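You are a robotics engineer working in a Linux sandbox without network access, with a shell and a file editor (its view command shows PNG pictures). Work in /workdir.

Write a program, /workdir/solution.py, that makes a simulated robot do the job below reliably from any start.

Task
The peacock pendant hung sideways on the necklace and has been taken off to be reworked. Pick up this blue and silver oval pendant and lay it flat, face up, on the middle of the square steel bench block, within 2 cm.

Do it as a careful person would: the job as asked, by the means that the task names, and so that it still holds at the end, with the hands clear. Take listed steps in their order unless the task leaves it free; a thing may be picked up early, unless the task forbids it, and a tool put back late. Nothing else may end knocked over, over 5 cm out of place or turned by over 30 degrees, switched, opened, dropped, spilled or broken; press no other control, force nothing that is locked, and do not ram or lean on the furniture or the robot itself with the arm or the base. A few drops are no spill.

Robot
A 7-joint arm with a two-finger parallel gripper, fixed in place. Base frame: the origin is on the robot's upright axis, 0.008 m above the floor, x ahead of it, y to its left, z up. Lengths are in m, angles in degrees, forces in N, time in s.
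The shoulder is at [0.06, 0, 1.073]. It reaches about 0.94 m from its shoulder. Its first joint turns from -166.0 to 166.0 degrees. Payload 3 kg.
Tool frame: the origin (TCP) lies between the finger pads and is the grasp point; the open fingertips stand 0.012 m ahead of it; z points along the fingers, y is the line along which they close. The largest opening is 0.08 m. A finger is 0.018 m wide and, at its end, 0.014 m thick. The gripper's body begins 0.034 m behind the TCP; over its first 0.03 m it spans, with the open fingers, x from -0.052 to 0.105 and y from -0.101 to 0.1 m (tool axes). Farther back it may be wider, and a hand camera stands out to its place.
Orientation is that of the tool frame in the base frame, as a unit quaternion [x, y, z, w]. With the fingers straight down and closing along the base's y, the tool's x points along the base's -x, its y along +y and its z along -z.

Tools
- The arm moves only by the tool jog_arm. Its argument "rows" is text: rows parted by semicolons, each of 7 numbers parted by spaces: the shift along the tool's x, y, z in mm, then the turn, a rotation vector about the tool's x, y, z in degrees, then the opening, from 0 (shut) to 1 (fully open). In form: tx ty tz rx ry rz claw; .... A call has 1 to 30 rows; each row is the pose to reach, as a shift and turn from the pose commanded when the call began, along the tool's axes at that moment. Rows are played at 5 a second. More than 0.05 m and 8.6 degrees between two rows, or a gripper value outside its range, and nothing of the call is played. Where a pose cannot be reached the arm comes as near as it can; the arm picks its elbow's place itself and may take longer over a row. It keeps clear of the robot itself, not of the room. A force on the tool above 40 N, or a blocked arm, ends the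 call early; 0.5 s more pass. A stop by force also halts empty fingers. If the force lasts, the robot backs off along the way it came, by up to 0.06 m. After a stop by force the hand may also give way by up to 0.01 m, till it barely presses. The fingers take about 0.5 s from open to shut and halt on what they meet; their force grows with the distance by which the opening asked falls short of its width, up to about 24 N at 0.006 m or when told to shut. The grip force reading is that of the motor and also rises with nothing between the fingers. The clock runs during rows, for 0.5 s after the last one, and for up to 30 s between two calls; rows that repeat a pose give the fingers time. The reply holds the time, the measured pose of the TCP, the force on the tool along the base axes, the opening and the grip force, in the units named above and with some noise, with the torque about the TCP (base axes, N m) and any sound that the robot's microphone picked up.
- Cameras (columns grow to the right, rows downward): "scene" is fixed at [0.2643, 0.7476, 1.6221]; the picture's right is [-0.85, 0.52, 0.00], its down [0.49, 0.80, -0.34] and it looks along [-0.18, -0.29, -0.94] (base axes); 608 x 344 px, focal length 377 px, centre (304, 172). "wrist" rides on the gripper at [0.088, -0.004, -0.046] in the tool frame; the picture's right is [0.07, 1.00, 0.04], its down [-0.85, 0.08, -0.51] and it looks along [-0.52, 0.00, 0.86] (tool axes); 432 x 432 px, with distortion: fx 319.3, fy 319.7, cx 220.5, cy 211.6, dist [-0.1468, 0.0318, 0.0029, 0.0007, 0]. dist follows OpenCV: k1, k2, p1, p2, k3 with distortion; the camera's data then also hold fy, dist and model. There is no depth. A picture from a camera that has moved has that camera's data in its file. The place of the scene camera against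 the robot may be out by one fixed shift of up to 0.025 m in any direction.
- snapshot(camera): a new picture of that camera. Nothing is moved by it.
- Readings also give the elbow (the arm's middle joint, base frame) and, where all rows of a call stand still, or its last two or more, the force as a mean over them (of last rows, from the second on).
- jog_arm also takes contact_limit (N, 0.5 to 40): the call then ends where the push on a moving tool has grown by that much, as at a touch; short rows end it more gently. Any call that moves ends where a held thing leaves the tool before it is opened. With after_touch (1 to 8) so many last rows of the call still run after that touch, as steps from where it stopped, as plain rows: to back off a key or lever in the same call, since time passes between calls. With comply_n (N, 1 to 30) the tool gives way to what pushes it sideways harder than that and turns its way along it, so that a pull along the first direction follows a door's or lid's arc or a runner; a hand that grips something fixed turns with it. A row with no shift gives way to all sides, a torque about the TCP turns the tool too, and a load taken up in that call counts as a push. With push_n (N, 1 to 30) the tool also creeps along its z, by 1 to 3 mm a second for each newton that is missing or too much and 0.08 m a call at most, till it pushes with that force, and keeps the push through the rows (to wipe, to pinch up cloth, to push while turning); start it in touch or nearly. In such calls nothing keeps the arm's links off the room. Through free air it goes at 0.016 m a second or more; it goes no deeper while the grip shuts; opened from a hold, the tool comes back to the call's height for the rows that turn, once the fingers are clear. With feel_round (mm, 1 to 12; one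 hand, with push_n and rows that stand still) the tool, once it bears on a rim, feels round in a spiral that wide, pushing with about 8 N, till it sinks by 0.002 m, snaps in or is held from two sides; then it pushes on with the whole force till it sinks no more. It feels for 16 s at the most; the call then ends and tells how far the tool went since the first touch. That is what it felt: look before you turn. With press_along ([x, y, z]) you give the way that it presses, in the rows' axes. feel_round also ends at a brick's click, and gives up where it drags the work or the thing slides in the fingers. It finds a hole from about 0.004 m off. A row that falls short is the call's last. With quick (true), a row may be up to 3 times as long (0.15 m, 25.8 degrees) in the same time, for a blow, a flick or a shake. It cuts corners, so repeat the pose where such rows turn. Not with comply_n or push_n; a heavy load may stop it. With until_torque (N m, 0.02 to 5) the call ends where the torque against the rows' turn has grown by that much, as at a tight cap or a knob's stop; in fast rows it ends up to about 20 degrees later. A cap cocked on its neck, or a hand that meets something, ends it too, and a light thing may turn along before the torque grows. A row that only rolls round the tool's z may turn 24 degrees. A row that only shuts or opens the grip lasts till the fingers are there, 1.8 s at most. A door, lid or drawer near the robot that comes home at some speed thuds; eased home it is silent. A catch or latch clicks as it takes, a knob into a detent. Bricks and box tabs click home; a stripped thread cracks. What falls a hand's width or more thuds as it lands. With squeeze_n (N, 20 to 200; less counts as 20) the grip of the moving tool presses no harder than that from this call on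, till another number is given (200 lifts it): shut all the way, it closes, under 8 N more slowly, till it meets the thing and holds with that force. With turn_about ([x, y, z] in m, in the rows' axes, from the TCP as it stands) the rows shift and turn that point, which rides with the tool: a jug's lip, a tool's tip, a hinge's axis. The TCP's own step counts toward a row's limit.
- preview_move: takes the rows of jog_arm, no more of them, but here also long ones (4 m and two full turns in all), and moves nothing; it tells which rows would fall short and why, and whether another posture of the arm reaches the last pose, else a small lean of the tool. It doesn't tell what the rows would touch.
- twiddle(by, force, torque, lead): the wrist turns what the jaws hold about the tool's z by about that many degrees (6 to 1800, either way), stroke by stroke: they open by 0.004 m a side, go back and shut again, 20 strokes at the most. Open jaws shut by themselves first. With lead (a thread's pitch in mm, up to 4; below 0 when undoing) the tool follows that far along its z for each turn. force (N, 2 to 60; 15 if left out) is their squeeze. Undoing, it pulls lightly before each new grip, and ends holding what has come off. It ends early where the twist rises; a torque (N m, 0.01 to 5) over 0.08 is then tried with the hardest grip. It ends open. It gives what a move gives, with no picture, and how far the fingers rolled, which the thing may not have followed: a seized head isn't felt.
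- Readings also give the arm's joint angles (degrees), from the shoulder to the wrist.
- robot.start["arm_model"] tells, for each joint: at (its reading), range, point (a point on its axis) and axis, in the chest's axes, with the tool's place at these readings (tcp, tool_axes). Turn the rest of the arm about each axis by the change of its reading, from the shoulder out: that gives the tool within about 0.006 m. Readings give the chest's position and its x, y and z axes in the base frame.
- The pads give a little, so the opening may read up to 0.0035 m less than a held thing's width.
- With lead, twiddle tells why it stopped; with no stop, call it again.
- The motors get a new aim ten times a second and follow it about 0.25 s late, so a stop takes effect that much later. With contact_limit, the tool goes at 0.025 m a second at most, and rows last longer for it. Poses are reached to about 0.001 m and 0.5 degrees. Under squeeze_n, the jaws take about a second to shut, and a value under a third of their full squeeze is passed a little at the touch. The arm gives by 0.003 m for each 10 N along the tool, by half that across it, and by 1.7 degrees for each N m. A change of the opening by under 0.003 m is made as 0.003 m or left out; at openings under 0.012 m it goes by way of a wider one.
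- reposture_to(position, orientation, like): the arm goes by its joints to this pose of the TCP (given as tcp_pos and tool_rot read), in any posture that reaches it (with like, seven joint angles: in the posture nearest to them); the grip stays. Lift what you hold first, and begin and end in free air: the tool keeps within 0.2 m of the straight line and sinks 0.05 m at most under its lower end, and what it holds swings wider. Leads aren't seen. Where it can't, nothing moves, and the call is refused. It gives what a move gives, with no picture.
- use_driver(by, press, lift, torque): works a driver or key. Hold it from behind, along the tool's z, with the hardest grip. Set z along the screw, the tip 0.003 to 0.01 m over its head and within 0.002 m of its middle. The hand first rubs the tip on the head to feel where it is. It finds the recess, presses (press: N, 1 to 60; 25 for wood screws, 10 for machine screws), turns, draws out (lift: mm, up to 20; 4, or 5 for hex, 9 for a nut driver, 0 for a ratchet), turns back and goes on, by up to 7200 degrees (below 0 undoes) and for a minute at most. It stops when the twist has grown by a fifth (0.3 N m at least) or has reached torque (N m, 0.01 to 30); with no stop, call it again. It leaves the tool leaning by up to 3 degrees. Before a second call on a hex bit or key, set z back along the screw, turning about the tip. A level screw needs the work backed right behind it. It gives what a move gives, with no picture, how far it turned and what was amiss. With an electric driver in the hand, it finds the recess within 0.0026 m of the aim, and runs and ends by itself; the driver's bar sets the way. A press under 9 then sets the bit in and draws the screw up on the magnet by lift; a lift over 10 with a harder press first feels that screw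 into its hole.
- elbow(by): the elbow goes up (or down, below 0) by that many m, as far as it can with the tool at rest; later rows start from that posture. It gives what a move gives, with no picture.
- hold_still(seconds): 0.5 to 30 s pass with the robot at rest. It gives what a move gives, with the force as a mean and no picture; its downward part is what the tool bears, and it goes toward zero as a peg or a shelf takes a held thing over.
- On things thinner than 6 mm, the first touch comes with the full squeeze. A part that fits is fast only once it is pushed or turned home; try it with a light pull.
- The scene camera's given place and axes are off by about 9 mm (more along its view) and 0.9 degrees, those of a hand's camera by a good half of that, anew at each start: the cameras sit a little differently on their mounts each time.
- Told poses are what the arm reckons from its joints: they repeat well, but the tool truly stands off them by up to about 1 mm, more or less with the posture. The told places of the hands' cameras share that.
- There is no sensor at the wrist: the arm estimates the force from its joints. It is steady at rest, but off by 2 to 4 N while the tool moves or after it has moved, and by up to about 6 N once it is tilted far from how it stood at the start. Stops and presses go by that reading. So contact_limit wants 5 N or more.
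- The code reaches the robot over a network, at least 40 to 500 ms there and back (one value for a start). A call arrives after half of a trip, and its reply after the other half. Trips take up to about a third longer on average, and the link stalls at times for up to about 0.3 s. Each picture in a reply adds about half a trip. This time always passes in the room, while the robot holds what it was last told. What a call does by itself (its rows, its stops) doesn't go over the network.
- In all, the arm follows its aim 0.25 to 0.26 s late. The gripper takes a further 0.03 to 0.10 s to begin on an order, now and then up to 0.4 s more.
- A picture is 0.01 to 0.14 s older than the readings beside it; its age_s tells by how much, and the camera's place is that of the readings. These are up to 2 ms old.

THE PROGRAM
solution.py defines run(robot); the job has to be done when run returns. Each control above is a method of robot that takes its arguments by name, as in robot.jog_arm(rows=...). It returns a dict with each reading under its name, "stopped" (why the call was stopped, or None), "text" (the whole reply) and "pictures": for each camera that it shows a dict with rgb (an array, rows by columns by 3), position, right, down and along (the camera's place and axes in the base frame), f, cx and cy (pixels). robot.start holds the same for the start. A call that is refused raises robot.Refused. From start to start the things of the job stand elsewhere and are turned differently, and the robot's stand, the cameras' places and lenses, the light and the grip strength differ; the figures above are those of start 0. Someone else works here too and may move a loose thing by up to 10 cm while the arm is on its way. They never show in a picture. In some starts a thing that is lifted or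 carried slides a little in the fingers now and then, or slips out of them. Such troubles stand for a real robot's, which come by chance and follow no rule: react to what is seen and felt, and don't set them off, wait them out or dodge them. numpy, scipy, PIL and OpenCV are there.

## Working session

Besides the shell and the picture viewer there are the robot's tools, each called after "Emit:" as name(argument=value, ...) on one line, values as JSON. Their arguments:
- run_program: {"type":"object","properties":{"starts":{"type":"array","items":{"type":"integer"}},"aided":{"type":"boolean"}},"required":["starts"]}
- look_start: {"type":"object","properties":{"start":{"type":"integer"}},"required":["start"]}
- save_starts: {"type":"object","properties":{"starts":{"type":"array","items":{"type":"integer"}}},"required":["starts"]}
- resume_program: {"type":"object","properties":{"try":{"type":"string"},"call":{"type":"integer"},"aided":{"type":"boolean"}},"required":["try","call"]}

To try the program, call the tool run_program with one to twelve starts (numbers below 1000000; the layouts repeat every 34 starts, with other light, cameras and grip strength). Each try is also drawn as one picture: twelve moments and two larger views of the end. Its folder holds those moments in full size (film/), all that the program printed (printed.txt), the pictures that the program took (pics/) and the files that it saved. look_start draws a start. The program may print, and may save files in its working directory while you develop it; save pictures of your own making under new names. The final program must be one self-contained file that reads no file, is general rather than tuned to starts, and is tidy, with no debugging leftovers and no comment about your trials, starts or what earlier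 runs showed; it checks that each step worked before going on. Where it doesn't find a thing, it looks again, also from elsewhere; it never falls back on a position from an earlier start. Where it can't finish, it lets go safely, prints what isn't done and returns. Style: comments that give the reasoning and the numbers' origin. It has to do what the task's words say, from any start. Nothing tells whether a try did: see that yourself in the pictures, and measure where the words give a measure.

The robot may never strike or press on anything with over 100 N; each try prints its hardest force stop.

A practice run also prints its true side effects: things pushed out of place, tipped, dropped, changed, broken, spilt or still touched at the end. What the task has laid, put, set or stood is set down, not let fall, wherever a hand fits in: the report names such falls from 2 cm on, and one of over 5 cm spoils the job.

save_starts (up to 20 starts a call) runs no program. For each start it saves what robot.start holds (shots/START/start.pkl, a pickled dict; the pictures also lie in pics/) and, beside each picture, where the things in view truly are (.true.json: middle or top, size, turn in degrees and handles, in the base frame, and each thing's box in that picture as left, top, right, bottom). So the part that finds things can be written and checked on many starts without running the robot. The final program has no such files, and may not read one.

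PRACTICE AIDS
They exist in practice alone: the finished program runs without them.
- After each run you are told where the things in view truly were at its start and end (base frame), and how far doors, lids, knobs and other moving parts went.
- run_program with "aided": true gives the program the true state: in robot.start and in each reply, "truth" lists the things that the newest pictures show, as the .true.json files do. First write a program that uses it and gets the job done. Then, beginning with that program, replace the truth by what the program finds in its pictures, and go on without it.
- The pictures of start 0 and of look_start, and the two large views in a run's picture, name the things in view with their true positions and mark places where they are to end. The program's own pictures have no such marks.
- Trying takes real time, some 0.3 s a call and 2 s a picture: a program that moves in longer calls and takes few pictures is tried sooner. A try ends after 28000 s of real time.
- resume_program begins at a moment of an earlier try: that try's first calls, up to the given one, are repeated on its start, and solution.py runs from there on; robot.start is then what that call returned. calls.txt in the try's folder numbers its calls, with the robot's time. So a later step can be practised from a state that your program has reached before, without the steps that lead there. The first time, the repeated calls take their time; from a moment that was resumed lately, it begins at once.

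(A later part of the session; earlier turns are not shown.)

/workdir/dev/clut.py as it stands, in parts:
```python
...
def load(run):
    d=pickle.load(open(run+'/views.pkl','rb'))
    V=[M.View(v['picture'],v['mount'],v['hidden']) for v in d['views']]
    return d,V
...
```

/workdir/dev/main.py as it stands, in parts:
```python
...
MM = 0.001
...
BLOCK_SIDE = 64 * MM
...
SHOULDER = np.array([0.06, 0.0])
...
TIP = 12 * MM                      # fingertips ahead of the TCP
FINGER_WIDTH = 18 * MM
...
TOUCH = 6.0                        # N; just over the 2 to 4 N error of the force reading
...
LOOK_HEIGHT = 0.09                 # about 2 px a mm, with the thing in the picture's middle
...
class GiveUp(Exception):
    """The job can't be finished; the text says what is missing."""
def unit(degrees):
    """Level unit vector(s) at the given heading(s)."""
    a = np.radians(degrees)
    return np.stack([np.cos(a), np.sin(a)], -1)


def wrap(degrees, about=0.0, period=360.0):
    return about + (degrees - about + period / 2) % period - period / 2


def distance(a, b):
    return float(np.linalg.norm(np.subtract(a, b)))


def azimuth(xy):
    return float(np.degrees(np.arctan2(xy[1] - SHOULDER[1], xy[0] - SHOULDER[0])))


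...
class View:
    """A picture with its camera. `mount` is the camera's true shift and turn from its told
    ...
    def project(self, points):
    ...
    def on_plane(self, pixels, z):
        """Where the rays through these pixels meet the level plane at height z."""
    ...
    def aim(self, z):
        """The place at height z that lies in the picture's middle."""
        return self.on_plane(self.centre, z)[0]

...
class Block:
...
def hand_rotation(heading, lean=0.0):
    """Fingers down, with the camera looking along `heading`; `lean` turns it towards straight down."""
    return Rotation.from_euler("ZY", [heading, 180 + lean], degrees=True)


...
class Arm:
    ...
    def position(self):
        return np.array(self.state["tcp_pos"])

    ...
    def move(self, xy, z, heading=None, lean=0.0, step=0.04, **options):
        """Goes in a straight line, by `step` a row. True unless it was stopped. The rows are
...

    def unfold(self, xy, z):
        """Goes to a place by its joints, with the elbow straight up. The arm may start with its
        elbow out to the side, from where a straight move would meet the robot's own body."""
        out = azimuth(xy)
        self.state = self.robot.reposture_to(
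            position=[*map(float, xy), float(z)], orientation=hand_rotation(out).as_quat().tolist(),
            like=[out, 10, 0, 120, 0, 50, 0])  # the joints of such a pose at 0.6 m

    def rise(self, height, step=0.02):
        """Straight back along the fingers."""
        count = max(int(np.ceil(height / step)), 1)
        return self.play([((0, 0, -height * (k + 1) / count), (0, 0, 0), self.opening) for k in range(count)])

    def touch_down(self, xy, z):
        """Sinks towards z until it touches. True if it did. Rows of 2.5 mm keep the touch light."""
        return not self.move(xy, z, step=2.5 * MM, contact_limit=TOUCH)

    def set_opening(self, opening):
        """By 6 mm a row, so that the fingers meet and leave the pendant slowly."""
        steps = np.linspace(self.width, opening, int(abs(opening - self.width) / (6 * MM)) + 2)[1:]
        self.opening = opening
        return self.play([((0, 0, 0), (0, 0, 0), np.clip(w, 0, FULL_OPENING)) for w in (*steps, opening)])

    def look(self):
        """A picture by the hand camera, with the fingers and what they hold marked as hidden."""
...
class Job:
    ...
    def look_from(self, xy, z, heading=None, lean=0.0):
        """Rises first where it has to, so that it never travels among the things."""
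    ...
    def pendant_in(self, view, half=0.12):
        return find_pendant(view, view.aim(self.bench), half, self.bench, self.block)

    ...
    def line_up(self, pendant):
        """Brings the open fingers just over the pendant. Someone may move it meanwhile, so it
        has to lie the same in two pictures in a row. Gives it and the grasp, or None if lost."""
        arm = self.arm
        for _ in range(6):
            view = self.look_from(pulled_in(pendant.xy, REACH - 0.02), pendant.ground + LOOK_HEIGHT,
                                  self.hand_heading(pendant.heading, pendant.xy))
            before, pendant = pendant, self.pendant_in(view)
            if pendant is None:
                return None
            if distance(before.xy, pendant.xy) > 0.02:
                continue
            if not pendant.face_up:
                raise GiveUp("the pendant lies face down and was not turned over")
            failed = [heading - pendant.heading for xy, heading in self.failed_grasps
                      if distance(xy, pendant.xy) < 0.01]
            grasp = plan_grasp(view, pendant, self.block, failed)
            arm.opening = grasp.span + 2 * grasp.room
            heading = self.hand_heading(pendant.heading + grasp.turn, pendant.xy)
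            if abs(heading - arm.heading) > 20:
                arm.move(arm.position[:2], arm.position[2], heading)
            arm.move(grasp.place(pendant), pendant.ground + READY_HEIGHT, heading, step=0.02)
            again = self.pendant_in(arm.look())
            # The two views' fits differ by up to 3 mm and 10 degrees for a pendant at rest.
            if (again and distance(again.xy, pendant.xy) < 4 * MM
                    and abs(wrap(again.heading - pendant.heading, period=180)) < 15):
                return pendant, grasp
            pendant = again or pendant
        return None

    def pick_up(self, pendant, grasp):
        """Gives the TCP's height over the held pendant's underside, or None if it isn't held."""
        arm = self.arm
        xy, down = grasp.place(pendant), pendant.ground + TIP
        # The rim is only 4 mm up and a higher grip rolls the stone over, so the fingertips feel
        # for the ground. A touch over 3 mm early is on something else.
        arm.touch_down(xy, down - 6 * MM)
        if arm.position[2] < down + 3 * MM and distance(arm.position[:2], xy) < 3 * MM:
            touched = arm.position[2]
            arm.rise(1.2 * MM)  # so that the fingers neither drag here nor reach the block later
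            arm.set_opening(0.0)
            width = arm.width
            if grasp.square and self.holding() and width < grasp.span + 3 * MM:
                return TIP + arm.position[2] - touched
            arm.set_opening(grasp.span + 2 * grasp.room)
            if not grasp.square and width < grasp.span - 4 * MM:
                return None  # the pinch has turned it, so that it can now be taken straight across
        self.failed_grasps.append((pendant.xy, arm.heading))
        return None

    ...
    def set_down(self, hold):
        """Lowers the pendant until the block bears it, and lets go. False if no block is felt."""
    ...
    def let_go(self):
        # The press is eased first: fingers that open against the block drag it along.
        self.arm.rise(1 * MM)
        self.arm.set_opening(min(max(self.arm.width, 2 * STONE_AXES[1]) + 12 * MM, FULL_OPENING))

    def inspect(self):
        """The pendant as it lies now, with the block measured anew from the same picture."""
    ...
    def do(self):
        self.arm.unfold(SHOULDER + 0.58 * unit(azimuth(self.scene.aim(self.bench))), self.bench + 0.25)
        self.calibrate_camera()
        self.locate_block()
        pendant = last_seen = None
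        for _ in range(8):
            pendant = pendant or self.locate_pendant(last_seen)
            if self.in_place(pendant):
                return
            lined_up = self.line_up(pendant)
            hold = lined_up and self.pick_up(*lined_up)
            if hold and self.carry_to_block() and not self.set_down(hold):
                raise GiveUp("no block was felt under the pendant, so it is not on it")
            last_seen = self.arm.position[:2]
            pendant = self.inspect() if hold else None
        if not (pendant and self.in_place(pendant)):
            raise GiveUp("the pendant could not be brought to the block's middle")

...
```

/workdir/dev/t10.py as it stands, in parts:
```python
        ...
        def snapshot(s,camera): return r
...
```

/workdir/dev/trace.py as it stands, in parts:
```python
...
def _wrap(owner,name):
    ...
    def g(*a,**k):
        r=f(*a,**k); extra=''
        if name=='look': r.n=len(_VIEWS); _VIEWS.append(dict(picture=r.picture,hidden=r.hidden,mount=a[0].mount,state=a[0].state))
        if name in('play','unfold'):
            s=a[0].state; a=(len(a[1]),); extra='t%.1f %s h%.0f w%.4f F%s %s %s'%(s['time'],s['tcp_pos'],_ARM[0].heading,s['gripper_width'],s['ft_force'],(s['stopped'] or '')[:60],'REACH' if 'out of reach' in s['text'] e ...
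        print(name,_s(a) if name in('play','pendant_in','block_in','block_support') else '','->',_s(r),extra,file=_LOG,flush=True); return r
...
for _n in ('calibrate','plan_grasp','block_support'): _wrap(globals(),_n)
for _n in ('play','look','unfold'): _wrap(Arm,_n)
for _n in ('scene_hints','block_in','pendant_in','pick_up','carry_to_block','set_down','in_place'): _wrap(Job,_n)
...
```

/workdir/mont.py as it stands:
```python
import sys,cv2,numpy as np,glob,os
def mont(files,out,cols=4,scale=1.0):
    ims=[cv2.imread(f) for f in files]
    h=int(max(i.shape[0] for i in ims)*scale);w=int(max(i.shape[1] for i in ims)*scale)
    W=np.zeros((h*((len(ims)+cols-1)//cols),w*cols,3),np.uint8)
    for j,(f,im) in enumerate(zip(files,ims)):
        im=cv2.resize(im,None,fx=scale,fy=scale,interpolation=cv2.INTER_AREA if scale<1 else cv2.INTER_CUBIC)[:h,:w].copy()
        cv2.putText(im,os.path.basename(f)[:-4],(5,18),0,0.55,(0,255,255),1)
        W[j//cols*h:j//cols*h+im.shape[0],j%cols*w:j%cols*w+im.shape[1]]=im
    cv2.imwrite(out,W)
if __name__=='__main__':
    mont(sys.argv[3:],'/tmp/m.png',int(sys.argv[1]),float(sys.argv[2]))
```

View /tmp/c.png

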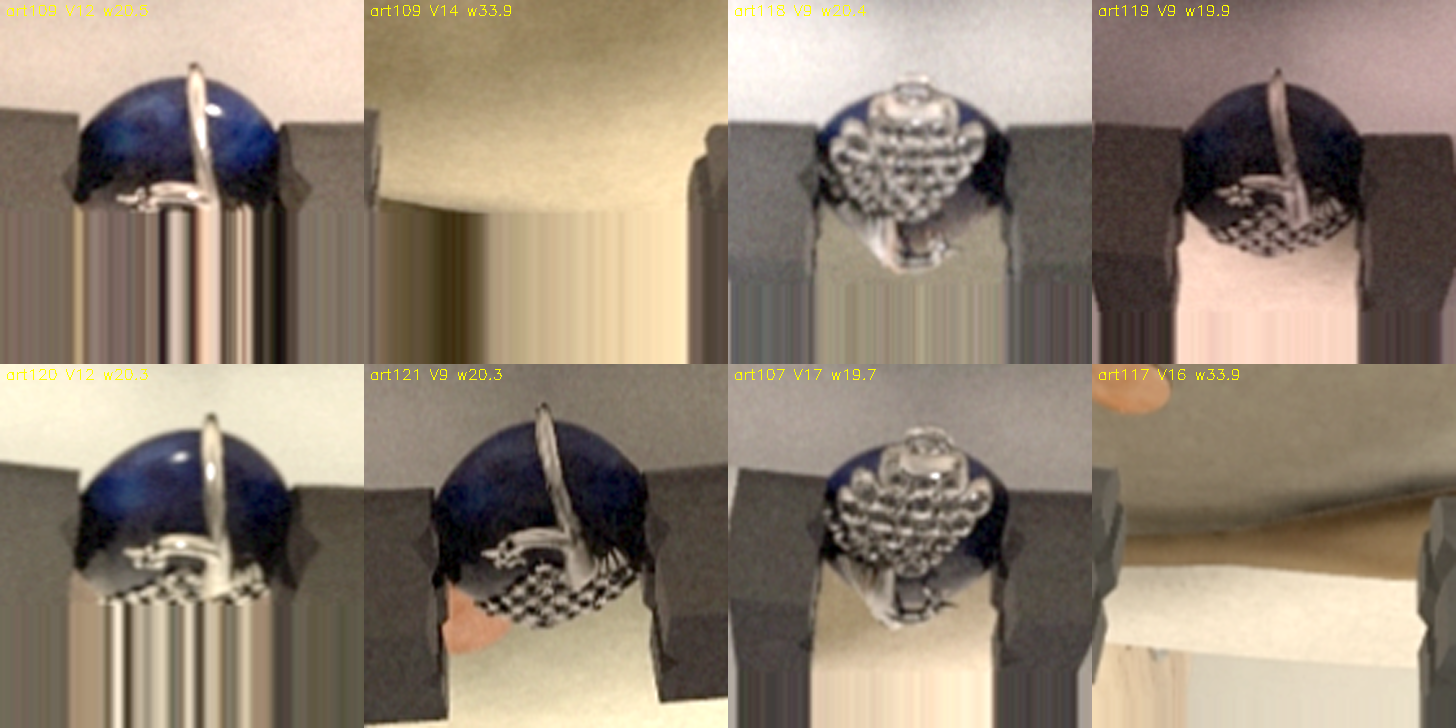

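```bash
cd /workdir && cat > dev/mkexp.py <<'EOF'
import sys,pickle
run,body=sys.argv[1:3]
d=pickle.load(open('runs/'+run+'/views.pkl','rb')); b=d['block']
head='''
def setup(robot):
    robot.start['pictures']=dict(robot.start.get('pictures') or {}); robot.start['pictures'].update(robot.snapshot(camera='scene')['pictures'])
    job=Job(robot); job.bench=%r; job.arm.mount=np.array(%r); job.block=Block(np.array(%r),%r,%r); job.arm.opening=job.arm.width
    return job
'''%(float(d['bench']),d['mount'].tolist(),b['xy'].tolist(),float(b['heading']),float(b['top']))
open('solution.py','w').write(open('dev/main.py').read()+head+open(body).read()+open('dev/trace.py').read())
EOF
cat > dev/e1.py <<'EOF'
def run(robot):
    job=setup(robot); arm=job.arm
    for up in (0,1.2,2.0,2.6,3.2,3.8):
        p=job.pendant_in(job.look_from(arm.position[:2],job.bench+LOOK_HEIGHT,arm.heading))
        if not p or not p.face_up: print('flipped'); break
        p,g=job.line_up(p)
        arm.touch_down(p.xy,p.ground+TIP-6*MM); z=arm.position[2]; f0=arm.state['ft_force'][2]
        if up: arm.rise(up*MM)
        z1=arm.position[2]
        arm.set_opening(0); w=[arm.width]; gf=arm.state['gripper_force']; z2=arm.position[2]
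        arm.rise(0.012); w.append(arm.width); arm.look()
        for k in range(2):
            arm.state=robot.hold_still(seconds=5); w.append(arm.width)
        xy=arm.position[:2]
        arm.move(xy+[-0.05,0.05],arm.position[2],step=0.025); arm.move(xy,arm.position[2],step=0.025); w.append(arm.width); arm.look()
        arm.touch_down(xy,p.ground+TIP-6*MM); w.append(arm.width)
        print(up,'rose %.1f %.1f'%((z1-z)/MM,(z2-z)/MM),'F',f0,gf,np.round(np.array(w)/MM,1),'set at %.1f'%((arm.position[2]-z)/MM))
        job.let_go()
EOF
python dev/mkexp.py 011_start118 dev/e1.py; grep -n . runs/011_start118/calls.txt | sed -n '17,24p'; grep -n -E "^(play|look|unfold)" runs/011_start118/log.txt | sed -n '18,22p' | cut -c1-90
```

```text
17:17 28.4 s jog_arm
18:18 28.5 s snapshot
19:19 30.2 s jog_arm
20:20 30.3 s snapshot
21:21 34.4 s jog_arm
22:22 35.3 s jog_arm
23:23 37.7 s jog_arm
24:24 39.1 s jog_arm
27:look  -> V7 
30:play (4) -> True t30.2 [0.3927, 0.4177, 0.8077] h91 w0.0360 F[1.1, -0.9, -0.8]  
31:look  -> V8 
33:play (17) -> False t34.4 [0.3928, 0.4169, 0.7752] h91 w0.0360 F[1.5, -1.4, -1.3] stoppe
34:play (1) -> True t35.3 [0.393, 0.4169, 0.7761] h91 w0.0360 F[0.8, -1.5, -1.3]  
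```

Emit:
resume_program(try="011_start118", call=19)

```text
start 118: the program ran to its end; ended at 228 s after 120 calls; force stops 0; side effects: none; picture: runs/012_start118/film.png
truly, at the start (base frame, m): peacock pendant middle [0.394, 0.417, 0.769], turned -180.0 degrees; bench block face top [0.266, 0.711, 0.782], turned -47.0 degrees; steel bench block middle [0.266, 0.711, 0.773], turned -41.0 degrees; flat-nose pliers handle middle [0.359, 0.633, 0.768], turned to -0.0 degrees (shut 17.0, open 0.0); flat-nose pliers middle [0.387, 0.608, 0.768], turned 36.0 degrees; turquoise bead middle [0.335, 0.698, 0.767], turned -22.0 degrees; copper disc middle [0.182, 0.831, 0.764], turned -37.0 degrees; copper disc middle [0.299, 0.776, 0.764], turned -67.0 degrees
truly, at the end (base frame, m): peacock pendant middle [0.393, 0.417, 0.769], turned 180.0 degrees; bench block face top [0.266, 0.711, 0.782], turned -47.0 degrees; chain-nose pliers middle [0.562, 0.487, 0.768], turned -50.0 degrees; flat-nose pliers middle [0.387, 0.608, 0.768], turned 36.0 degrees; flat-nose pliers handle middle [0.359, 0.633, 0.768], turned to -0.0 degrees (shut 17.0, open 0.0); steel bench block middle [0.266, 0.711, 0.773], turned -41.0 degrees; stone bead link middle [0.56, 0.717, 0.771], turned 5.0 degrees; stone bead link middle [0.561, 0.732, 0.771], turned -20.0 degrees; tiger eye bead middle [0.5, 0.762, 0.773], turned 42.0 degrees; tiger eye bead middle [0.531, 0.758, 0.773], turned 136.0 degrees; copper disc middle [0.299, 0.776, 0.764], turned -67.0 degrees; bead organiser box middle [0.54, 0.764, 0.777], turned -5.0 degrees; tiger eye bead middle [0.518, 0.775, 0.773], turned 89.0 degrees; turquoise bead middle [0.551, 0.773, 0.772], turned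 -130.0 degrees; turquoise bead middle [0.566, 0.771, 0.772], turned 136.0 degrees; lapis bead middle [0.519, 0.817, 0.772], turned 89.0 degrees
truly, parts that move: flat-nose pliers handle turns from 17 (shut) to 0 (open) degrees: -0 at the start, -0 to -0 on the way, -0 at the end; caliper slide slides from 0 (shut) to 100 (open) mm: 22 at the start, 22 to 22 on the way, 22 at the end; chain-nose pliers handle turns from 17 (shut) to 0 (open) degrees: -0 at the start, -0 to -0 on the way, -0 at the end
0 rose 0.0 0.0 F 0.9 33.6 [20. 20. 20. 20. 20. 20.] set at -0.1
1.2 rose 0.8 0.8 F 0.8 33.8 [20.2 20.2 20.2 20.2 20.2 20.2] set at 0.8
2.0 rose 2.2 2.1 F -2.0 30.9 [20.6 20.6 20.6 20.6 20.6 20.6] set at 2.0
2.6 rose 2.7 2.7 F -1.7 34.6 [20.4 20.4 20.4 20.4 20.4 20.4] set at 2.6
3.2 rose 2.9 2.8 F -0.1 34.3 [20.2 20.2 20.2 20.2 20.  20. ] set at 2.7
3.8 rose 3.4 4.7 F -0.6 34.8 [19.2 19.2 19.2 19.2 19.2 19.2] set at 4.5
```

```bash
cd /workdir && python - <<'EOF'
import sys,pickle,numpy as np
sys.path.insert(0,'/workdir/dev'); import main as M
s=pickle.load(open('/workdir/shots/112/start.pkl','rb'))
v=M.View(s['pictures']['scene'])
print(v.origin, v.on_plane([[268,69],[170,78]],0.74))
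for i in (112,209,8,12,255,17,204,0):
    s=pickle.load(open(f'/workdir/shots/{i}/start.pkl','rb')); print(i,s['tcp_pos'],s['elbow'],s['joint angles'],np.round(s['arm_model']['point'][4],2))
EOF
python mont.py 2 1 shots/{112,209,8,12}/pics/000_scene.png
```

```text
[0.3191 0.6314 1.6083] [[-0.14792061  0.15739646]
 [ 0.04827041 -0.05720207]]
112 [-0.191, 0.3633, 0.9981] [-0.1179, -0.09, 1.332] [49.9, -40.1, 71.3, 141.2, 43.6, 62.2, 92.1] [-0.19  0.28  0.13]
209 [-0.1964, 0.3607, 0.9894] [-0.1271, -0.092, 1.325] [48.7, -41.7, 73.6, 141.3, 46.1, 62.3, 91.3] [-0.19  0.27  0.12]
8 [-0.1925, 0.3632, 1.0342] [-0.0981, -0.094, 1.3431] [54.8, -38.3, 64.5, 139.1, 38.2, 65.1, 95.1] [-0.18  0.28  0.17]
12 [-0.1458, 0.5333, 0.9539] [-0.0109, 0.1309, 1.364] [127.9, 12.8, -17.2, 121.1, 5.2, 46.7, 107.4] [-0.12  0.45  0.09]
255 [-0.1809, 0.5232, 0.9982] [-0.0057, 0.115, 1.371] [128.4, 9.5, -14.1, 118.0, 3.0, 52.7, 112.8] [-0.15  0.44  0.13]
17 [-0.0477, 0.4399, 0.9909] [-0.0119, 0.012, 1.3908] [52.4, -15.6, 51.2, 142.3, 16.2, 48.7, 91.6] [-0.05  0.35  0.12]
204 [-0.059, 0.4559, 0.9952] [-0.0042, 0.0278, 1.392] [50.1, -12.2, 54.1, 138.7, 13.1, 49.3, 94.9] [-0.05  0.37  0.13]
0 [-0.1132, 0.4974, 1.0439] [0.032, 0.067, 1.3909] [83.6, -2.1, 25.5, 125.0, 1.1, 56.9, 108.4] [-0.09  0.41  0.18]
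```

View /tmp/m.png

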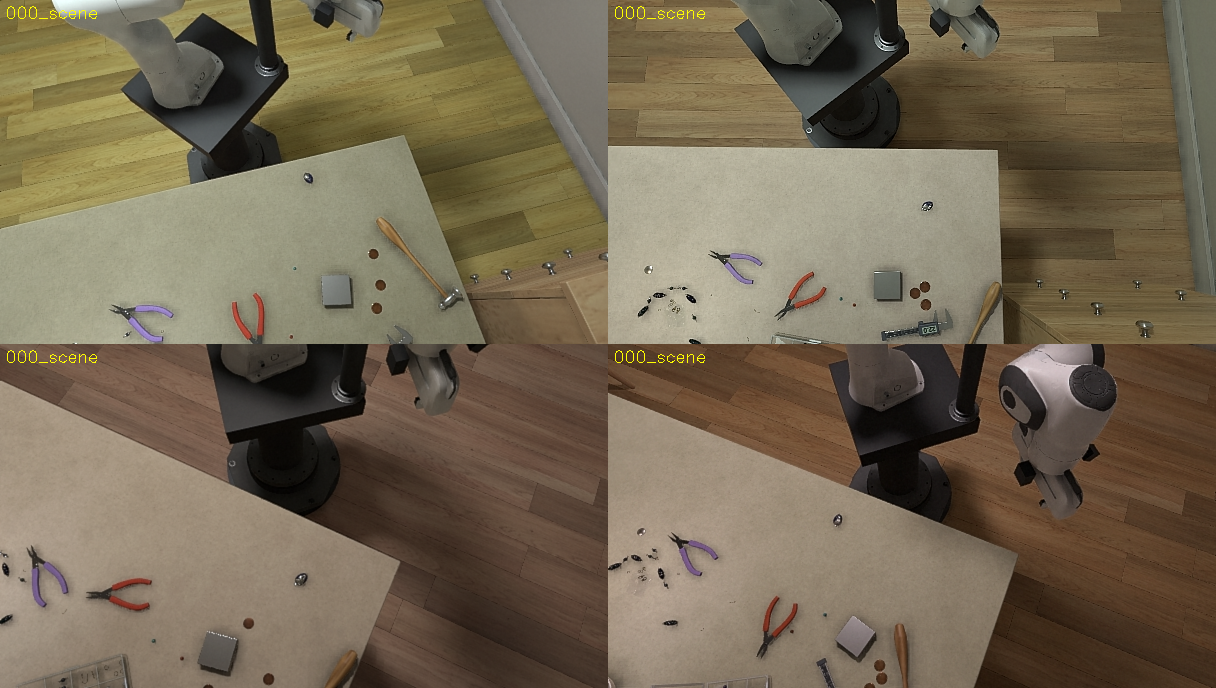

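```bash
cd /workdir && cat > dev/e2.py <<'EOF'
def run(robot):
    job=Job(robot); arm=job.arm
    for k in range(8):
        try:
            arm.unfold(SHOULDER + 0.58 * unit(azimuth(job.scene.aim(job.bench))), job.bench + 0.25)
            print('ok',k,arm.state['text'][:400].replace('\n',' | ')); break
        except robot.Refused as e:
            arm.rise(0.05); print(k,arm.state['tcp_pos'],arm.state['joint angles'],'reach' in arm.state['text'])
EOF
cat dev/main.py dev/e2.py > solution.py
```

```text
(no output)
```

Emit:
run_program(starts=[112,209,8,255])

```text
start 112: the program ran to its end; ended at 9 s after 16 calls; force stops 0; side effects: none; picture: runs/013_start112/film.png
truly, at the start (base frame, m): peacock pendant middle [0.068, 0.484, 0.769], turned 158.0 degrees; bench block face top [0.252, 0.695, 0.782], turned -58.0 degrees
truly, at the end (base frame, m): peacock pendant middle [0.068, 0.484, 0.769], turned 158.0 degrees; bench block face top [0.252, 0.695, 0.782], turned -58.0 degrees
0 [-0.1914, 0.363, 1.0486] [52.8, -42.4, 64.3, 137.6, 40.4, 69.6, 93.1] False
1 [-0.1906, 0.3635, 1.0982] [53.7, -43.4, 59.0, 132.9, 37.3, 76.4, 94.0] False
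2 [-0.1909, 0.3632, 1.1481] [53.9, -43.5, 55.0, 127.2, 34.6, 83.0, 95.0] False
3 [-0.191, 0.3633, 1.1977] [53.3, -42.6, 51.9, 120.4, 32.1, 89.2, 96.1] False
4 [-0.191, 0.3632, 1.2482] [50.2, -42.0, 50.5, 112.4, 31.3, 96.3, 96.1] False
5 [-0.1909, 0.3632, 1.248] [50.3, -41.9, 50.5, 112.4, 31.3, 96.3, 96.1] True
6 [-0.191, 0.3632, 1.248] [50.3, -42.0, 50.5, 112.4, 31.3, 96.3, 96.1] True
7 [-0.191, 0.3632, 1.248] [50.3, -42.0, 50.5, 112.4, 31.3, 96.3, 96.1] True

start 209: the program ran to its end; ended at 12 s after 16 calls; force stops 0; side effects: none; picture: runs/013_start209/film.png
truly, at the start (base frame, m): peacock pendant middle [0.06, 0.604, 0.762], turned -99.0 degrees; bench block face top [0.259, 0.69, 0.775], turned -45.0 degrees
truly, at the end (base frame, m): peacock pendant middle [0.06, 0.604, 0.762], turned -99.0 degrees; bench block face top [0.259, 0.69, 0.775], turned -45.0 degrees
0 [-0.1959, 0.3607, 1.0401] [51.7, -43.7, 66.2, 138.0, 42.5, 69.4, 92.5] False
1 [-0.1963, 0.3605, 1.0892] [53.0, -44.8, 60.7, 133.5, 39.2, 76.2, 93.6] False
2 [-0.1959, 0.3606, 1.1393] [53.2, -44.9, 56.3, 128.0, 36.2, 82.6, 94.6] False
3 [-0.1964, 0.3601, 1.1897] [52.8, -43.9, 53.0, 121.4, 33.7, 88.9, 95.8] False
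4 [-0.1957, 0.3614, 1.2402] [51.5, -41.9, 50.8, 113.7, 31.3, 95.0, 96.9] False
5 [-0.1959, 0.3605, 1.2477] [51.4, -41.5, 50.5, 112.4, 30.9, 96.0, 97.2] True
6 [-0.196, 0.3605, 1.2477] [51.4, -41.5, 50.5, 112.4, 30.9, 95.9, 97.2] True
7 [-0.196, 0.3605, 1.2477] [51.4, -41.5, 50.5, 112.4, 30.9, 95.9, 97.2] True

start 8: the program ran to its end; ended at 10 s after 16 calls; force stops 0; side effects: none; picture: runs/013_start8/film.png
truly, at the start (base frame, m): peacock pendant middle [0.071, 0.612, 0.761], turned -64.0 degrees; bench block face top [0.269, 0.713, 0.774], turned -35.0 degrees
truly, at the end (base frame, m): peacock pendant middle [0.071, 0.612, 0.761], turned -64.0 degrees; bench block face top [0.269, 0.713, 0.774], turned -35.0 degrees
0 [-0.1922, 0.3628, 1.0847] [56.5, -40.4, 58.8, 134.7, 35.6, 72.6, 95.8] False
1 [-0.1918, 0.3629, 1.1342] [56.9, -41.2, 54.6, 129.3, 33.2, 79.4, 96.5] False
2 [-0.192, 0.3625, 1.1843] [56.5, -40.8, 51.4, 122.8, 30.9, 86.0, 97.4] False
3 [-0.1919, 0.3627, 1.2346] [29.4, -63.9, 52.1, 112.0, 49.2, 110.1, 80.4] False
4 [-0.1916, 0.3629, 1.2343] [29.4, -63.9, 52.1, 112.1, 49.2, 110.1, 80.4] True
5 [-0.1916, 0.3629, 1.2343] [29.4, -63.9, 52.1, 112.1, 49.2, 110.1, 80.4] True
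6 [-0.1916, 0.3629, 1.2343] [29.4, -63.9, 52.1, 112.1, 49.2, 110.1, 80.4] True
7 [-0.1916, 0.3629, 1.2343] [29.4, -63.9, 52.1, 112.1, 49.2, 110.1, 80.4] True

start 255: the program ran to its end; ended at 3 s after 1 calls; force stops 0; side effects: none; picture: runs/013_start255/film.png
truly, at the start (base frame, m): peacock pendant middle [0.19, 0.363, 0.767], turned -70.0 degrees; bench block face top [0.291, 0.693, 0.781], turned -59.0 degrees
truly, at the end (base frame, m): peacock pendant middle [0.19, 0.363, 0.767], turned -70.0 degrees; bench block face top [0.291, 0.693, 0.781], turned -59.0 degrees; flat-nose pliers middle [0.402, 0.518, 0.766], turned -6.0 degrees; flat-nose pliers handle middle [0.398, 0.555, 0.766], turned to -0.0 degrees (shut 17.0, open 0.0); turquoise bead middle [0.365, 0.644, 0.765], turned 11.0 degrees; carnelian bead middle [0.407, 0.634, 0.765], turned -17.0 degrees; steel bench block middle [0.291, 0.693, 0.771], turned -53.0 degrees; stone bead link middle [0.539, 0.658, 0.77], turned -58.0 degrees; stone bead link middle [0.553, 0.664, 0.77], turned -83.0 degrees; copper disc middle [0.288, 0.777, 0.762], turned -21.0 degrees; turquoise bead middle [0.58, 0.658, 0.77], turned 120.0 degrees; turquoise bead middle [0.569, 0.686, 0.77], turned 26.0 degrees; tiger eye bead middle [0.562, 0.703, 0.771], turned 73.0 degrees; bead organiser box middle [0.572, 0.697, 0.775], turned -68.0 degrees; turquoise bead middle [0.59, 0.678, 0.77], turned 73.0 degrees; chain-nose pliers handle middle [0.618, 0.408, 0.766], turned to -0.0 degrees (shut 17.0, open 0.0)
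truly, parts that move: flat-nose pliers handle turns from 17 (shut) to 0 (open) degrees: -0 at the start, -0 to -0 on the way, -0 at the end; chain-nose pliers handle turns from 17 (shut) to 0 (open) degrees: -0 at the start, -0 to -0 on the way, -0 at the end; bead box catch turns from 0 (shut) to 30 (open) degrees: -0 at the start, -0 to -0 on the way, -0 at the end; caliper slide slides from 0 (shut) to 100 (open) mm: 22 at the start, 22 to 22 on the way, 22 at the end; bead box lid turns from 0 (shut) to 105 (open) degrees: 105 at the start, 105 to 105 on the way, 105 at the end
ok 0 time: 3.4 | tcp_pos: [0.329, 0.514, 0.9998] | tool_rot: [-0.519, 0.855, 0.003, 0.001] | ft_force: [-2.1, 0.4, 0.0] | wrist_torque: [-0.31, -0.03, 0.21] | gripper_width: 0.08 | gripper_force: 0.1 | joint angles: [64.5, 9.7, -2.2, 117.2, 0.7, 52.9, -0.6] | elbow: [0.1209, 0.12, 1.3709] | chest position: [0.0, 0.0002, 1.073] | chest axes: [[1.0, -0.0001, 0.0], [0.0001, 1.0, 0.0], [0.0, 0.0, 1.0]]
```

```bash
cd /workdir && cat > dev/e3.py <<'EOF'
def run(robot):
    import pickle
    out=[]
    for xy,z,lean in (((0.40,0.40),1.15,-60),((0.50,0.10),1.15,-60),((0.45,0.25),1.3,-75),((0.15,0.55),1.15,-55)):
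        h=np.degrees(np.arctan2(0.15-xy[1],-0.14-xy[0]))
        try:
            s=robot.reposture_to(position=[*xy,z],orientation=hand_rotation(h,lean).as_quat().tolist())
            out.append(robot.snapshot(camera='wrist')['pictures']['wrist']); print(s['joint angles'])
        except robot.Refused as e: print(xy,e)
    pickle.dump(out,open('p.pkl','wb'))
EOF
cat dev/main.py dev/e3.py > solution.py
```

```text
(no output)
```

Emit:
run_program(starts=[10])

```text
start 10: the program ran to its end; ended at 15 s after 8 calls; force stops 0; side effects: none; picture: runs/014_start10/film.png
truly, at the start (base frame, m): peacock pendant middle [0.068, 0.484, 0.769], turned 158.0 degrees; bench block face top [0.252, 0.695, 0.782], turned -58.0 degrees; chain-nose pliers middle [0.548, 0.366, 0.767], turned -57.0 degrees; chain-nose pliers handle middle [0.575, 0.394, 0.768], turned to -0.0 degrees (shut 17.0, open 0.0); stone bead link middle [0.602, 0.377, 0.767], turned 160.0 degrees; wire-wrapped silk bead middle [0.645, 0.426, 0.768], turned -78.0 degrees; stone bead link middle [0.669, 0.374, 0.767], turned -40.0 degrees; flat-nose pliers middle [0.44, 0.589, 0.767], turned 72.0 degrees; stone bead link middle [0.637, 0.482, 0.767], turned 109.0 degrees; round pendant blank middle [0.691, 0.3, 0.764], turned 140.0 degrees; wire-wrapped silk bead middle [0.699, 0.37, 0.768], turned -41.0 degrees; lobster clasp middle [0.687, 0.428, 0.764], turned -148.0 degrees; flat-nose pliers handle middle [0.402, 0.593, 0.768], turned to -0.0 degrees (shut 17.0, open 0.0); small clear bag middle [0.698, 0.435, 0.764]; stone bead link middle [0.727, 0.365, 0.767], turned -135.0 degrees; wire-wrapped silk bead middle [0.7, 0.492, 0.768], turned -46.0 degrees
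truly, at the end (base frame, m): peacock pendant middle [0.068, 0.484, 0.769], turned 158.0 degrees; copper disc middle [0.132, 0.723, 0.764], turned -41.0 degrees
truly, parts that move: chain-nose pliers handle turns from 17 (shut) to 0 (open) degrees: -0 at the start, -0 to -0 on the way, -0 at the end; flat-nose pliers handle turns from 17 (shut) to 0 (open) degrees: -0 at the start, -0 to -0 on the way, -0 at the end
[6.4, 50.8, 63.2, 62.0, -0.3, 135.9, -127.5]
[-11.4, 21.2, 22.0, 84.5, 10.6, 133.2, -158.9]
[6.3, 36.2, 25.2, 51.2, 41.9, 161.2, -120.7]
[49.9, 48.0, 45.2, 50.4, 3.7, 136.8, -134.8]
```

```bash
cd /workdir && python mont.py 4 1 $(ls runs/014_start10/pics/*wrist.png | tail -4)
```

```text
(no output)
```

View /tmp/m.png

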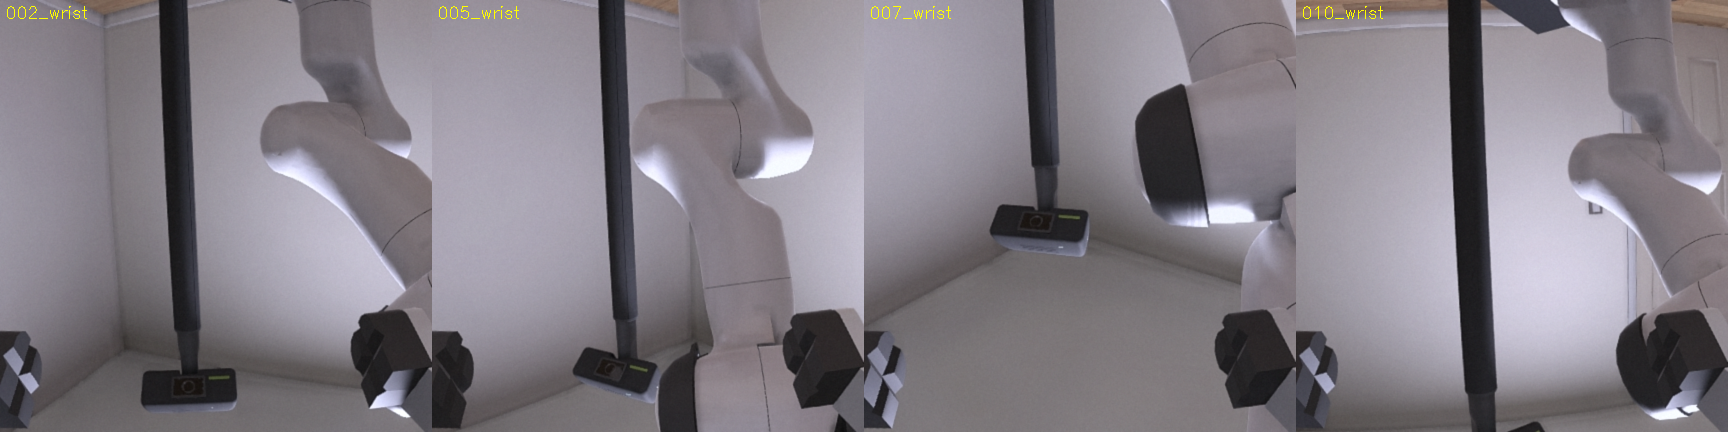

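```bash
cd /workdir && python - <<'EOF'
import sys,pickle,numpy as np
sys.path.insert(0,'/workdir/dev'); import main as M
from scipy.optimize import least_squares
np.set_printoptions(precision=3,suppress=True)
P=pickle.load(open('runs/014_start10/p.pkl','rb')); V=[M.View(p) for p in P]
def tri(obs):
    r=least_squares(lambda x:np.concatenate([V[k].project(x)-px for k,px in obs]),[-0.14,0.15,1.4]); return r.x,r.fun
print('collar',tri([(0,[187,330]),(1,[624-432,319]),(2,[1045-864,165]),(3,[1481-1296,393])]))
print('head',tri([(0,[189,390]),(1,[615-432,374]),(2,[1040-864,230])]))
for i in (112,209,8,12,255):
    s=pickle.load(open(f'/workdir/shots/{i}/start.pkl','rb')); p=np.array(s['arm_model']['point'])+[0,0,1.073]; a=np.array(s['arm_model']['axis'])
    w=p[4]; d=a[4]
    t=(0.15-w[1])/d[1]; print(i,'forearm at y=.15',w+t*d,'start',w-0.384*d,'wrist',w)
EOF
```

```text
collar (array([-0.161,  0.173,  1.419]), array([ 0.12 ,  0.004,  0.484, -0.301, -1.814,  3.193,  0.311, -2.671]))
head (array([-0.119,  0.194,  1.524]), array([ 0.502,  0.585,  0.936, -0.159, -1.178, -0.408]))
112 forearm at y=.15 [-0.183  0.15   1.272] start [-0.176 -0.064  1.385] wrist [-0.188  0.276  1.205]
209 forearm at y=.15 [-0.192  0.15   1.261] start [-0.187 -0.067  1.375] wrist [-0.194  0.273  1.196]
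8 forearm at y=.15 [-0.172  0.15   1.299] start [-0.151 -0.072  1.402] wrist [-0.184  0.275  1.241]
12 forearm at y=.15 [-0.025  0.15   1.455] start [-0.035  0.182  1.424] wrist [-0.119  0.449  1.161]
255 forearm at y=.15 [-0.025  0.15   1.445] start [-0.029  0.16   1.437] wrist [-0.147  0.442  1.205]
```

```bash
cd /workdir && python - <<'EOF'
s=open('dev/main.py').read()
def rep(a,b):
    global s
    assert s.count(a)==1,(s.count(a),a)
    s=s.replace(a,b)
i=s.index('    def unfold(self'); j=s.index('    def rise(self')
s=s[:i]+'''    def take_posture(self, joints):
        """Goes by its joints, to the pose that the arm's model gives for these angles."""
        model = self.robot.start["arm_model"]
        tcp, tool = np.array(model["tcp"]), Rotation.from_matrix(np.transpose(model["tool_axes"]))
        for k in reversed(range(len(joints))):
            turn = Rotation.from_rotvec(np.multiply(model["axis"][k], joints[k] - model["at"][k]), degrees=True)
            tcp, tool = model["point"][k] + turn.apply(tcp - model["point"][k]), turn * tool
        self.state = self.robot.reposture_to(position=(tcp + self.state["chest position"]).tolist(),
                                             orientation=tool.as_quat().tolist(), like=list(map(float, joints)))

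    def unfold(self, out):
        """Takes the working posture towards azimuth `out`: elbow up, fingers down, 1 m high."""
        working = [out, 5, 0, 120, 0, 55, 0]
        try:
            self.take_posture(working)
        except self.robot.Refused:
            # The arm may start hooked behind the camera mast on its stand. It then swings its
            # forearm off the mast, stretches up and back, and turns round on the mast's inner side.
            joints = np.array(self.state["joint angles"], float)
            base, swung = joints[0], joints[2] + 35
            for goal in ([base, joints[1], swung, *joints[3:]], [base, -30, swung, 30, 0, 100, 45],
                         [base, -30, 0, 30, 0, 100, 45], [base, -30, 0, 130, 0, 70, 0], working):
                # In legs of 45 degrees the tool stays well within the 0.2 m that it may stray.
                for leg in np.linspace(joints, goal, int(np.abs(goal - joints).max() / 45) + 2)[1:]:
                    self.take_posture(leg)
                joints = np.array(goal, float)

'''+s[j:]
rep('''self.arm.unfold(SHOULDER + 0.58 * unit(azimuth(self.scene.aim(self.bench))), self.bench + 0.25)''','''self.arm.unfold(azimuth(self.scene.aim(self.bench)))''')
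open('dev/main.py','w').write(s)
t=open('dev/trace.py').read()
t=t.replace("'look','unfold'","'look','take_posture'").replace("('play','unfold')","('play','take_posture')")
open('dev/trace.py','w').write(t)
EOF
cat > dev/e2.py <<'EOF'
def run(robot):
    job=Job(robot); arm=job.arm
    f=arm.take_posture
    def g(q):
        try: f(q); print(np.round(arm.state['tcp_pos'],2),np.round(arm.state['joint angles']),arm.state['stopped'])
        except robot.Refused as e: print('refused',np.round(q),e); raise
    arm.take_posture=g
    try: arm.unfold(azimuth(job.scene.aim(job.bench)))
    except robot.Refused: pass
EOF
cat dev/main.py dev/e2.py > solution.py
```

```text
(no output)
```

Emit:
run_program(starts=[112,209,8])

```text
start 112: the program ran to its end; ended at 21 s after 12 calls; force stops 0; side effects: none; picture: runs/015_start112/film.png
truly, at the start (base frame, m): peacock pendant middle [0.068, 0.484, 0.769], turned 158.0 degrees; bench block face top [0.252, 0.695, 0.782], turned -58.0 degrees
truly, at the end (base frame, m): peacock pendant middle [0.068, 0.484, 0.769], turned 158.0 degrees; bench block face top [0.252, 0.695, 0.782], turned -58.0 degrees; copper disc middle [0.132, 0.723, 0.764], turned -41.0 degrees; turquoise bead middle [0.27, 0.591, 0.767], turned -6.0 degrees; steel bench block middle [0.252, 0.695, 0.772], turned -52.0 degrees; copper disc middle [0.182, 0.774, 0.764], turned 19.0 degrees; copper disc middle [0.23, 0.793, 0.764], turned 10.0 degrees; chasing hammer middle [0.089, 0.805, 0.775], turned 75.0 degrees; flat-nose pliers handle middle [0.402, 0.593, 0.768], turned to -0.0 degrees (shut 17.0, open 0.0)
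truly, parts that move: flat-nose pliers handle turns from 17 (shut) to 0 (open) degrees: -0 at the start, -0 to -0 on the way, -0 at the end
refused [ 90.   5.   0. 120.   0.  55.   0.] it found no way there; nothing moved
[-0.27  0.18  0.84] [ 50. -40. 106. 141.  44.  62.  92.] None
[-0.51  0.13  1.02] [ 50. -37. 106. 104.  29.  75.  76.] None
[-0.6   0.04  1.29] [ 50. -35. 104.  67.  17.  88.  60.] None
[-0.51 -0.06  1.56] [ 50. -31. 102.  30.   4. 100.  44.] None
[-0.37  0.11  1.68] [ 52. -30.  70.  32.  -1.  99.  45.] None
[-0.14  0.14  1.78] [ 50. -30.  36.  30.  -0. 100.  45.] None
[0.09 0.04 1.82] [ 50. -29.   0.  29.  -0. 101.  45.] None
[0.24 0.21 1.71] [ 52. -30.  -0.  63.  -1.  90.  31.] None
[0.33 0.32 1.49] [ 52. -30.  -1.  97.  -1.  80.  16.] None
[0.34 0.33 1.21] [ 51. -30.  -1. 130.  -0.  70.   0.] None
[0.06 0.56 1.02] [ 81.   5.  10. 120.  -1.  55.   1.] None

start 209: the program ran to its end; ended at 24 s after 12 calls; force stops 0; side effects: none; picture: runs/015_start209/film.png
truly, at the start (base frame, m): peacock pendant middle [0.06, 0.604, 0.762], turned -99.0 degrees; bench block face top [0.259, 0.69, 0.775], turned -45.0 degrees
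truly, at the end (base frame, m): peacock pendant middle [0.06, 0.604, 0.762], turned -99.0 degrees; bench block face top [0.259, 0.69, 0.775], turned -45.0 degrees; steel bench block middle [0.259, 0.69, 0.766], turned -39.0 degrees; copper disc middle [0.192, 0.755, 0.757], turned -48.0 degrees; copper disc middle [0.22, 0.751, 0.757], turned -60.0 degrees; copper disc middle [0.217, 0.788, 0.757], turned -12.0 degrees; caliper slide middle [0.245, 0.833, 0.762], slid to 0.022 (shut 0.0, open 0.1); digital caliper middle [0.263, 0.808, 0.761], turned -30.0 degrees
truly, parts that move: caliper slide slides from 0 (shut) to 100 (open) mm: 22 at the start, 22 to 22 on the way, 22 at the end
refused [ 92.   5.   0. 120.   0.  55.   0.] it found no way there; nothing moved
[-0.27  0.18  0.82] [ 49. -41. 109. 142.  46.  62.  92.] None
[-0.51  0.12  1.  ] [ 49. -38. 109. 104.  31.  75.  76.] None
[-0.61  0.03  1.27] [ 50. -35. 106.  67.  17.  88.  60.] None
[-0.52 -0.06  1.55] [ 52. -30. 103.  32.   3.  99.  44.] None
[-0.37  0.11  1.68] [ 50. -30.  71.  31.   0. 100.  45.] None
[-0.14  0.15  1.78] [ 48. -30.  36.  30.   0. 100.  45.] None
[0.09 0.04 1.82] [ 49. -29.   0.  28.  -0. 101.  45.] None
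[0.24 0.21 1.71] [ 50. -30.  -0.  63.  -1.  90.  30.] None
[0.34 0.32 1.49] [ 51. -30.  -1.  97.  -1.  80.  16.] None
[0.34 0.32 1.21] [ 48. -30.   1. 130.   1.  70.  -1.] None
[0.04 0.56 1.02] [ 82.   5.  10. 120.  -1.  55.   1.] None

start 8: the program ran to its end; ended at 21 s after 12 calls; force stops 0; side effects: none; picture: runs/015_start8/film.png
truly, at the start (base frame, m): peacock pendant middle [0.071, 0.612, 0.761], turned -64.0 degrees; bench block face top [0.269, 0.713, 0.774], turned -35.0 degrees
truly, at the end (base frame, m): peacock pendant middle [0.071, 0.612, 0.761], turned -64.0 degrees; bench block face top [0.269, 0.713, 0.774], turned -35.0 degrees; copper disc middle [0.199, 0.674, 0.756], turned -2.0 degrees; steel bench block middle [0.269, 0.713, 0.765], turned -29.0 degrees; copper disc middle [0.183, 0.791, 0.756], turned -4.0 degrees; copper disc middle [0.304, 0.781, 0.756], turned -26.0 degrees; chasing hammer middle [0.1, 0.859, 0.768], turned 38.0 degrees
refused [ 92.   5.   0. 120.   0.  55.   0.] it found no way there; nothing moved
[-0.29  0.19  0.88] [ 55. -38. 100. 139.  38.  65.  95.] None
[-0.51  0.14  1.07] [ 55. -36.  99. 103.  26.  77.  78.] None
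[-0.58  0.05  1.34] [ 55. -32. 100.  66.  12.  88.  62.] None
[-0.49 -0.07  1.58] [ 54. -32.  95.  29.   4. 100.  44.] None
[-0.35  0.08  1.7 ] [ 54. -30.  68.  29.  -0. 101.  45.] None
[-0.13  0.12  1.79] [ 54. -29.  34.  29.  -0. 101.  45.] None
[0.09 0.04 1.82] [ 56. -29.   0.  29.  -1. 101.  45.] None
[0.22 0.23 1.71] [ 56. -30.  -0.  63.  -1.  90.  30.] None
[0.3  0.34 1.49] [ 56. -30.  -1.  97.  -1.  80.  16.] None
[0.31 0.35 1.21] [ 54. -30.   1. 130.   0.  70.  -0.] None
[0.04 0.56 1.02] [ 84.   5.   8. 120.  -1.  55.   0.] None
```

```bash
cd /workdir && python - <<'EOF'
import sys,pickle,numpy as np
sys.path.insert(0,'/workdir/dev'); import main as M
np.set_printoptions(precision=2,suppress=True)
for i,px in ((112,[[492,5],[600,205]]),(209,[[578,20],[590,250]])):
    s=pickle.load(open(f'/workdir/shots/{i}/start.pkl','rb')); v=M.View(s['pictures']['scene']); a,b=v.on_plane(px,0.0)
    d=(b-a)/np.linalg.norm(b-a); n=np.array([-d[1],d[0]]); print(i,a,b,'normal',n,'dist',(a-M.SHOULDER)@n)
EOF
```

```text
112 [-1.7   0.56] [-0.86  1.51] normal [-0.75  0.66] dist 1.6916635131897715
209 [-1.65  0.7 ] [-0.83  1.54] normal [-0.71  0.7 ] dist 1.7080440002922483
```

```bash
cd /workdir && python - <<'EOF'
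s=open('dev/main.py').read()
def rep(a,b):
    global s
    assert s.count(a)==1,(s.count(a),a)
    s=s.replace(a,b)
rep('''    def touch_down(self, xy, z):''','''    def touch_down(self, xy, z, lean=0.0):''')
rep('''self.move(xy, z, step=2.5 * MM, contact_limit=TOUCH)''','''self.move(xy, z, lean=lean, step=2.5 * MM, contact_limit=TOUCH)''')
rep('''            if not pendant.face_up:
                raise GiveUp("the pendant lies face down and was not turned over")
''','')
rep('''            arm.rise(1.2 * MM)  # so that the fingers neither drag here nor reach the block later
''','')
open('dev/main.py','w').write(s)
EOF
cat > dev/e4.py <<'EOF'
LEAN=50
def run(robot):
    job=setup(robot); arm=job.arm
    def rep(tag):
        v=arm.look(); print(tag,'V%d'%v.n,np.round(arm.position,4),'w%.1f'%(arm.width/MM),arm.state['ft_force'],arm.state['stopped'],'REACH' if 'out of reach' in arm.state['text'] else '')
    for k in range(2):
        p=job.inspect(); b=job.block; print(p)
        H=wrap(b.heading, azimuth(b.xy)+150, period=90)
        if abs(wrap(p.heading-H,period=180))>20 or distance(p.xy,b.xy)>0.012:
            p,g=job.line_up(p); hold=job.pick_up(p,g); arm.rise(0.008); rep('lifted')
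            arm.move(b.xy,arm.position[2],wrap(H,arm.heading,180)); job.set_down(hold); p=job.inspect(); b=job.block; print(p)
        h=wrap(p.heading,H,180); c,s=unit(LEAN)
        xy=p.xy+2.8*MM*unit(h); low=TIP*c+FINGER_WIDTH/2*s
        arm.opening=36*MM
        arm.move(arm.position[:2],arm.position[2],h)
        arm.move(xy,b.top+0.06,h,LEAN); arm.move(xy,b.top+0.03,h,LEAN); rep('leaned'); print(arm.state['joint angles'])
        arm.touch_down(xy,b.top+low-6*MM,LEAN); rep('touched %.1f'%((arm.position[2]-b.top-low)/MM))
        arm.set_opening(0); rep('shut')
        arm.move(xy,b.top+0.04,h,LEAN,step=0.01); rep('up')
        start=b.xy+unit(H)*(BLOCK_SIDE/2+25*MM)
        arm.move(start,b.top+0.04,H); rep('upright')
        z=b.top+TIP+3*MM
        arm.move(start,z,H,step=0.01)
        for d in (10,5,0,-5,-10,-20,-32):
            arm.move(b.xy+unit(H)*(BLOCK_SIDE/2+d*MM),z,H,step=0.003); rep('d%d'%d)
        print(job.set_down(TIP))
    print(job.inspect(),job.block)
EOF
python dev/mkexp.py 011_start109 dev/e4.py; tail -4 runs/011_start109/calls.txt
```

```text
39 51.9 s snapshot
40 53.7 s jog_arm
41 53.7 s snapshot
42 55.7 s jog_arm
```

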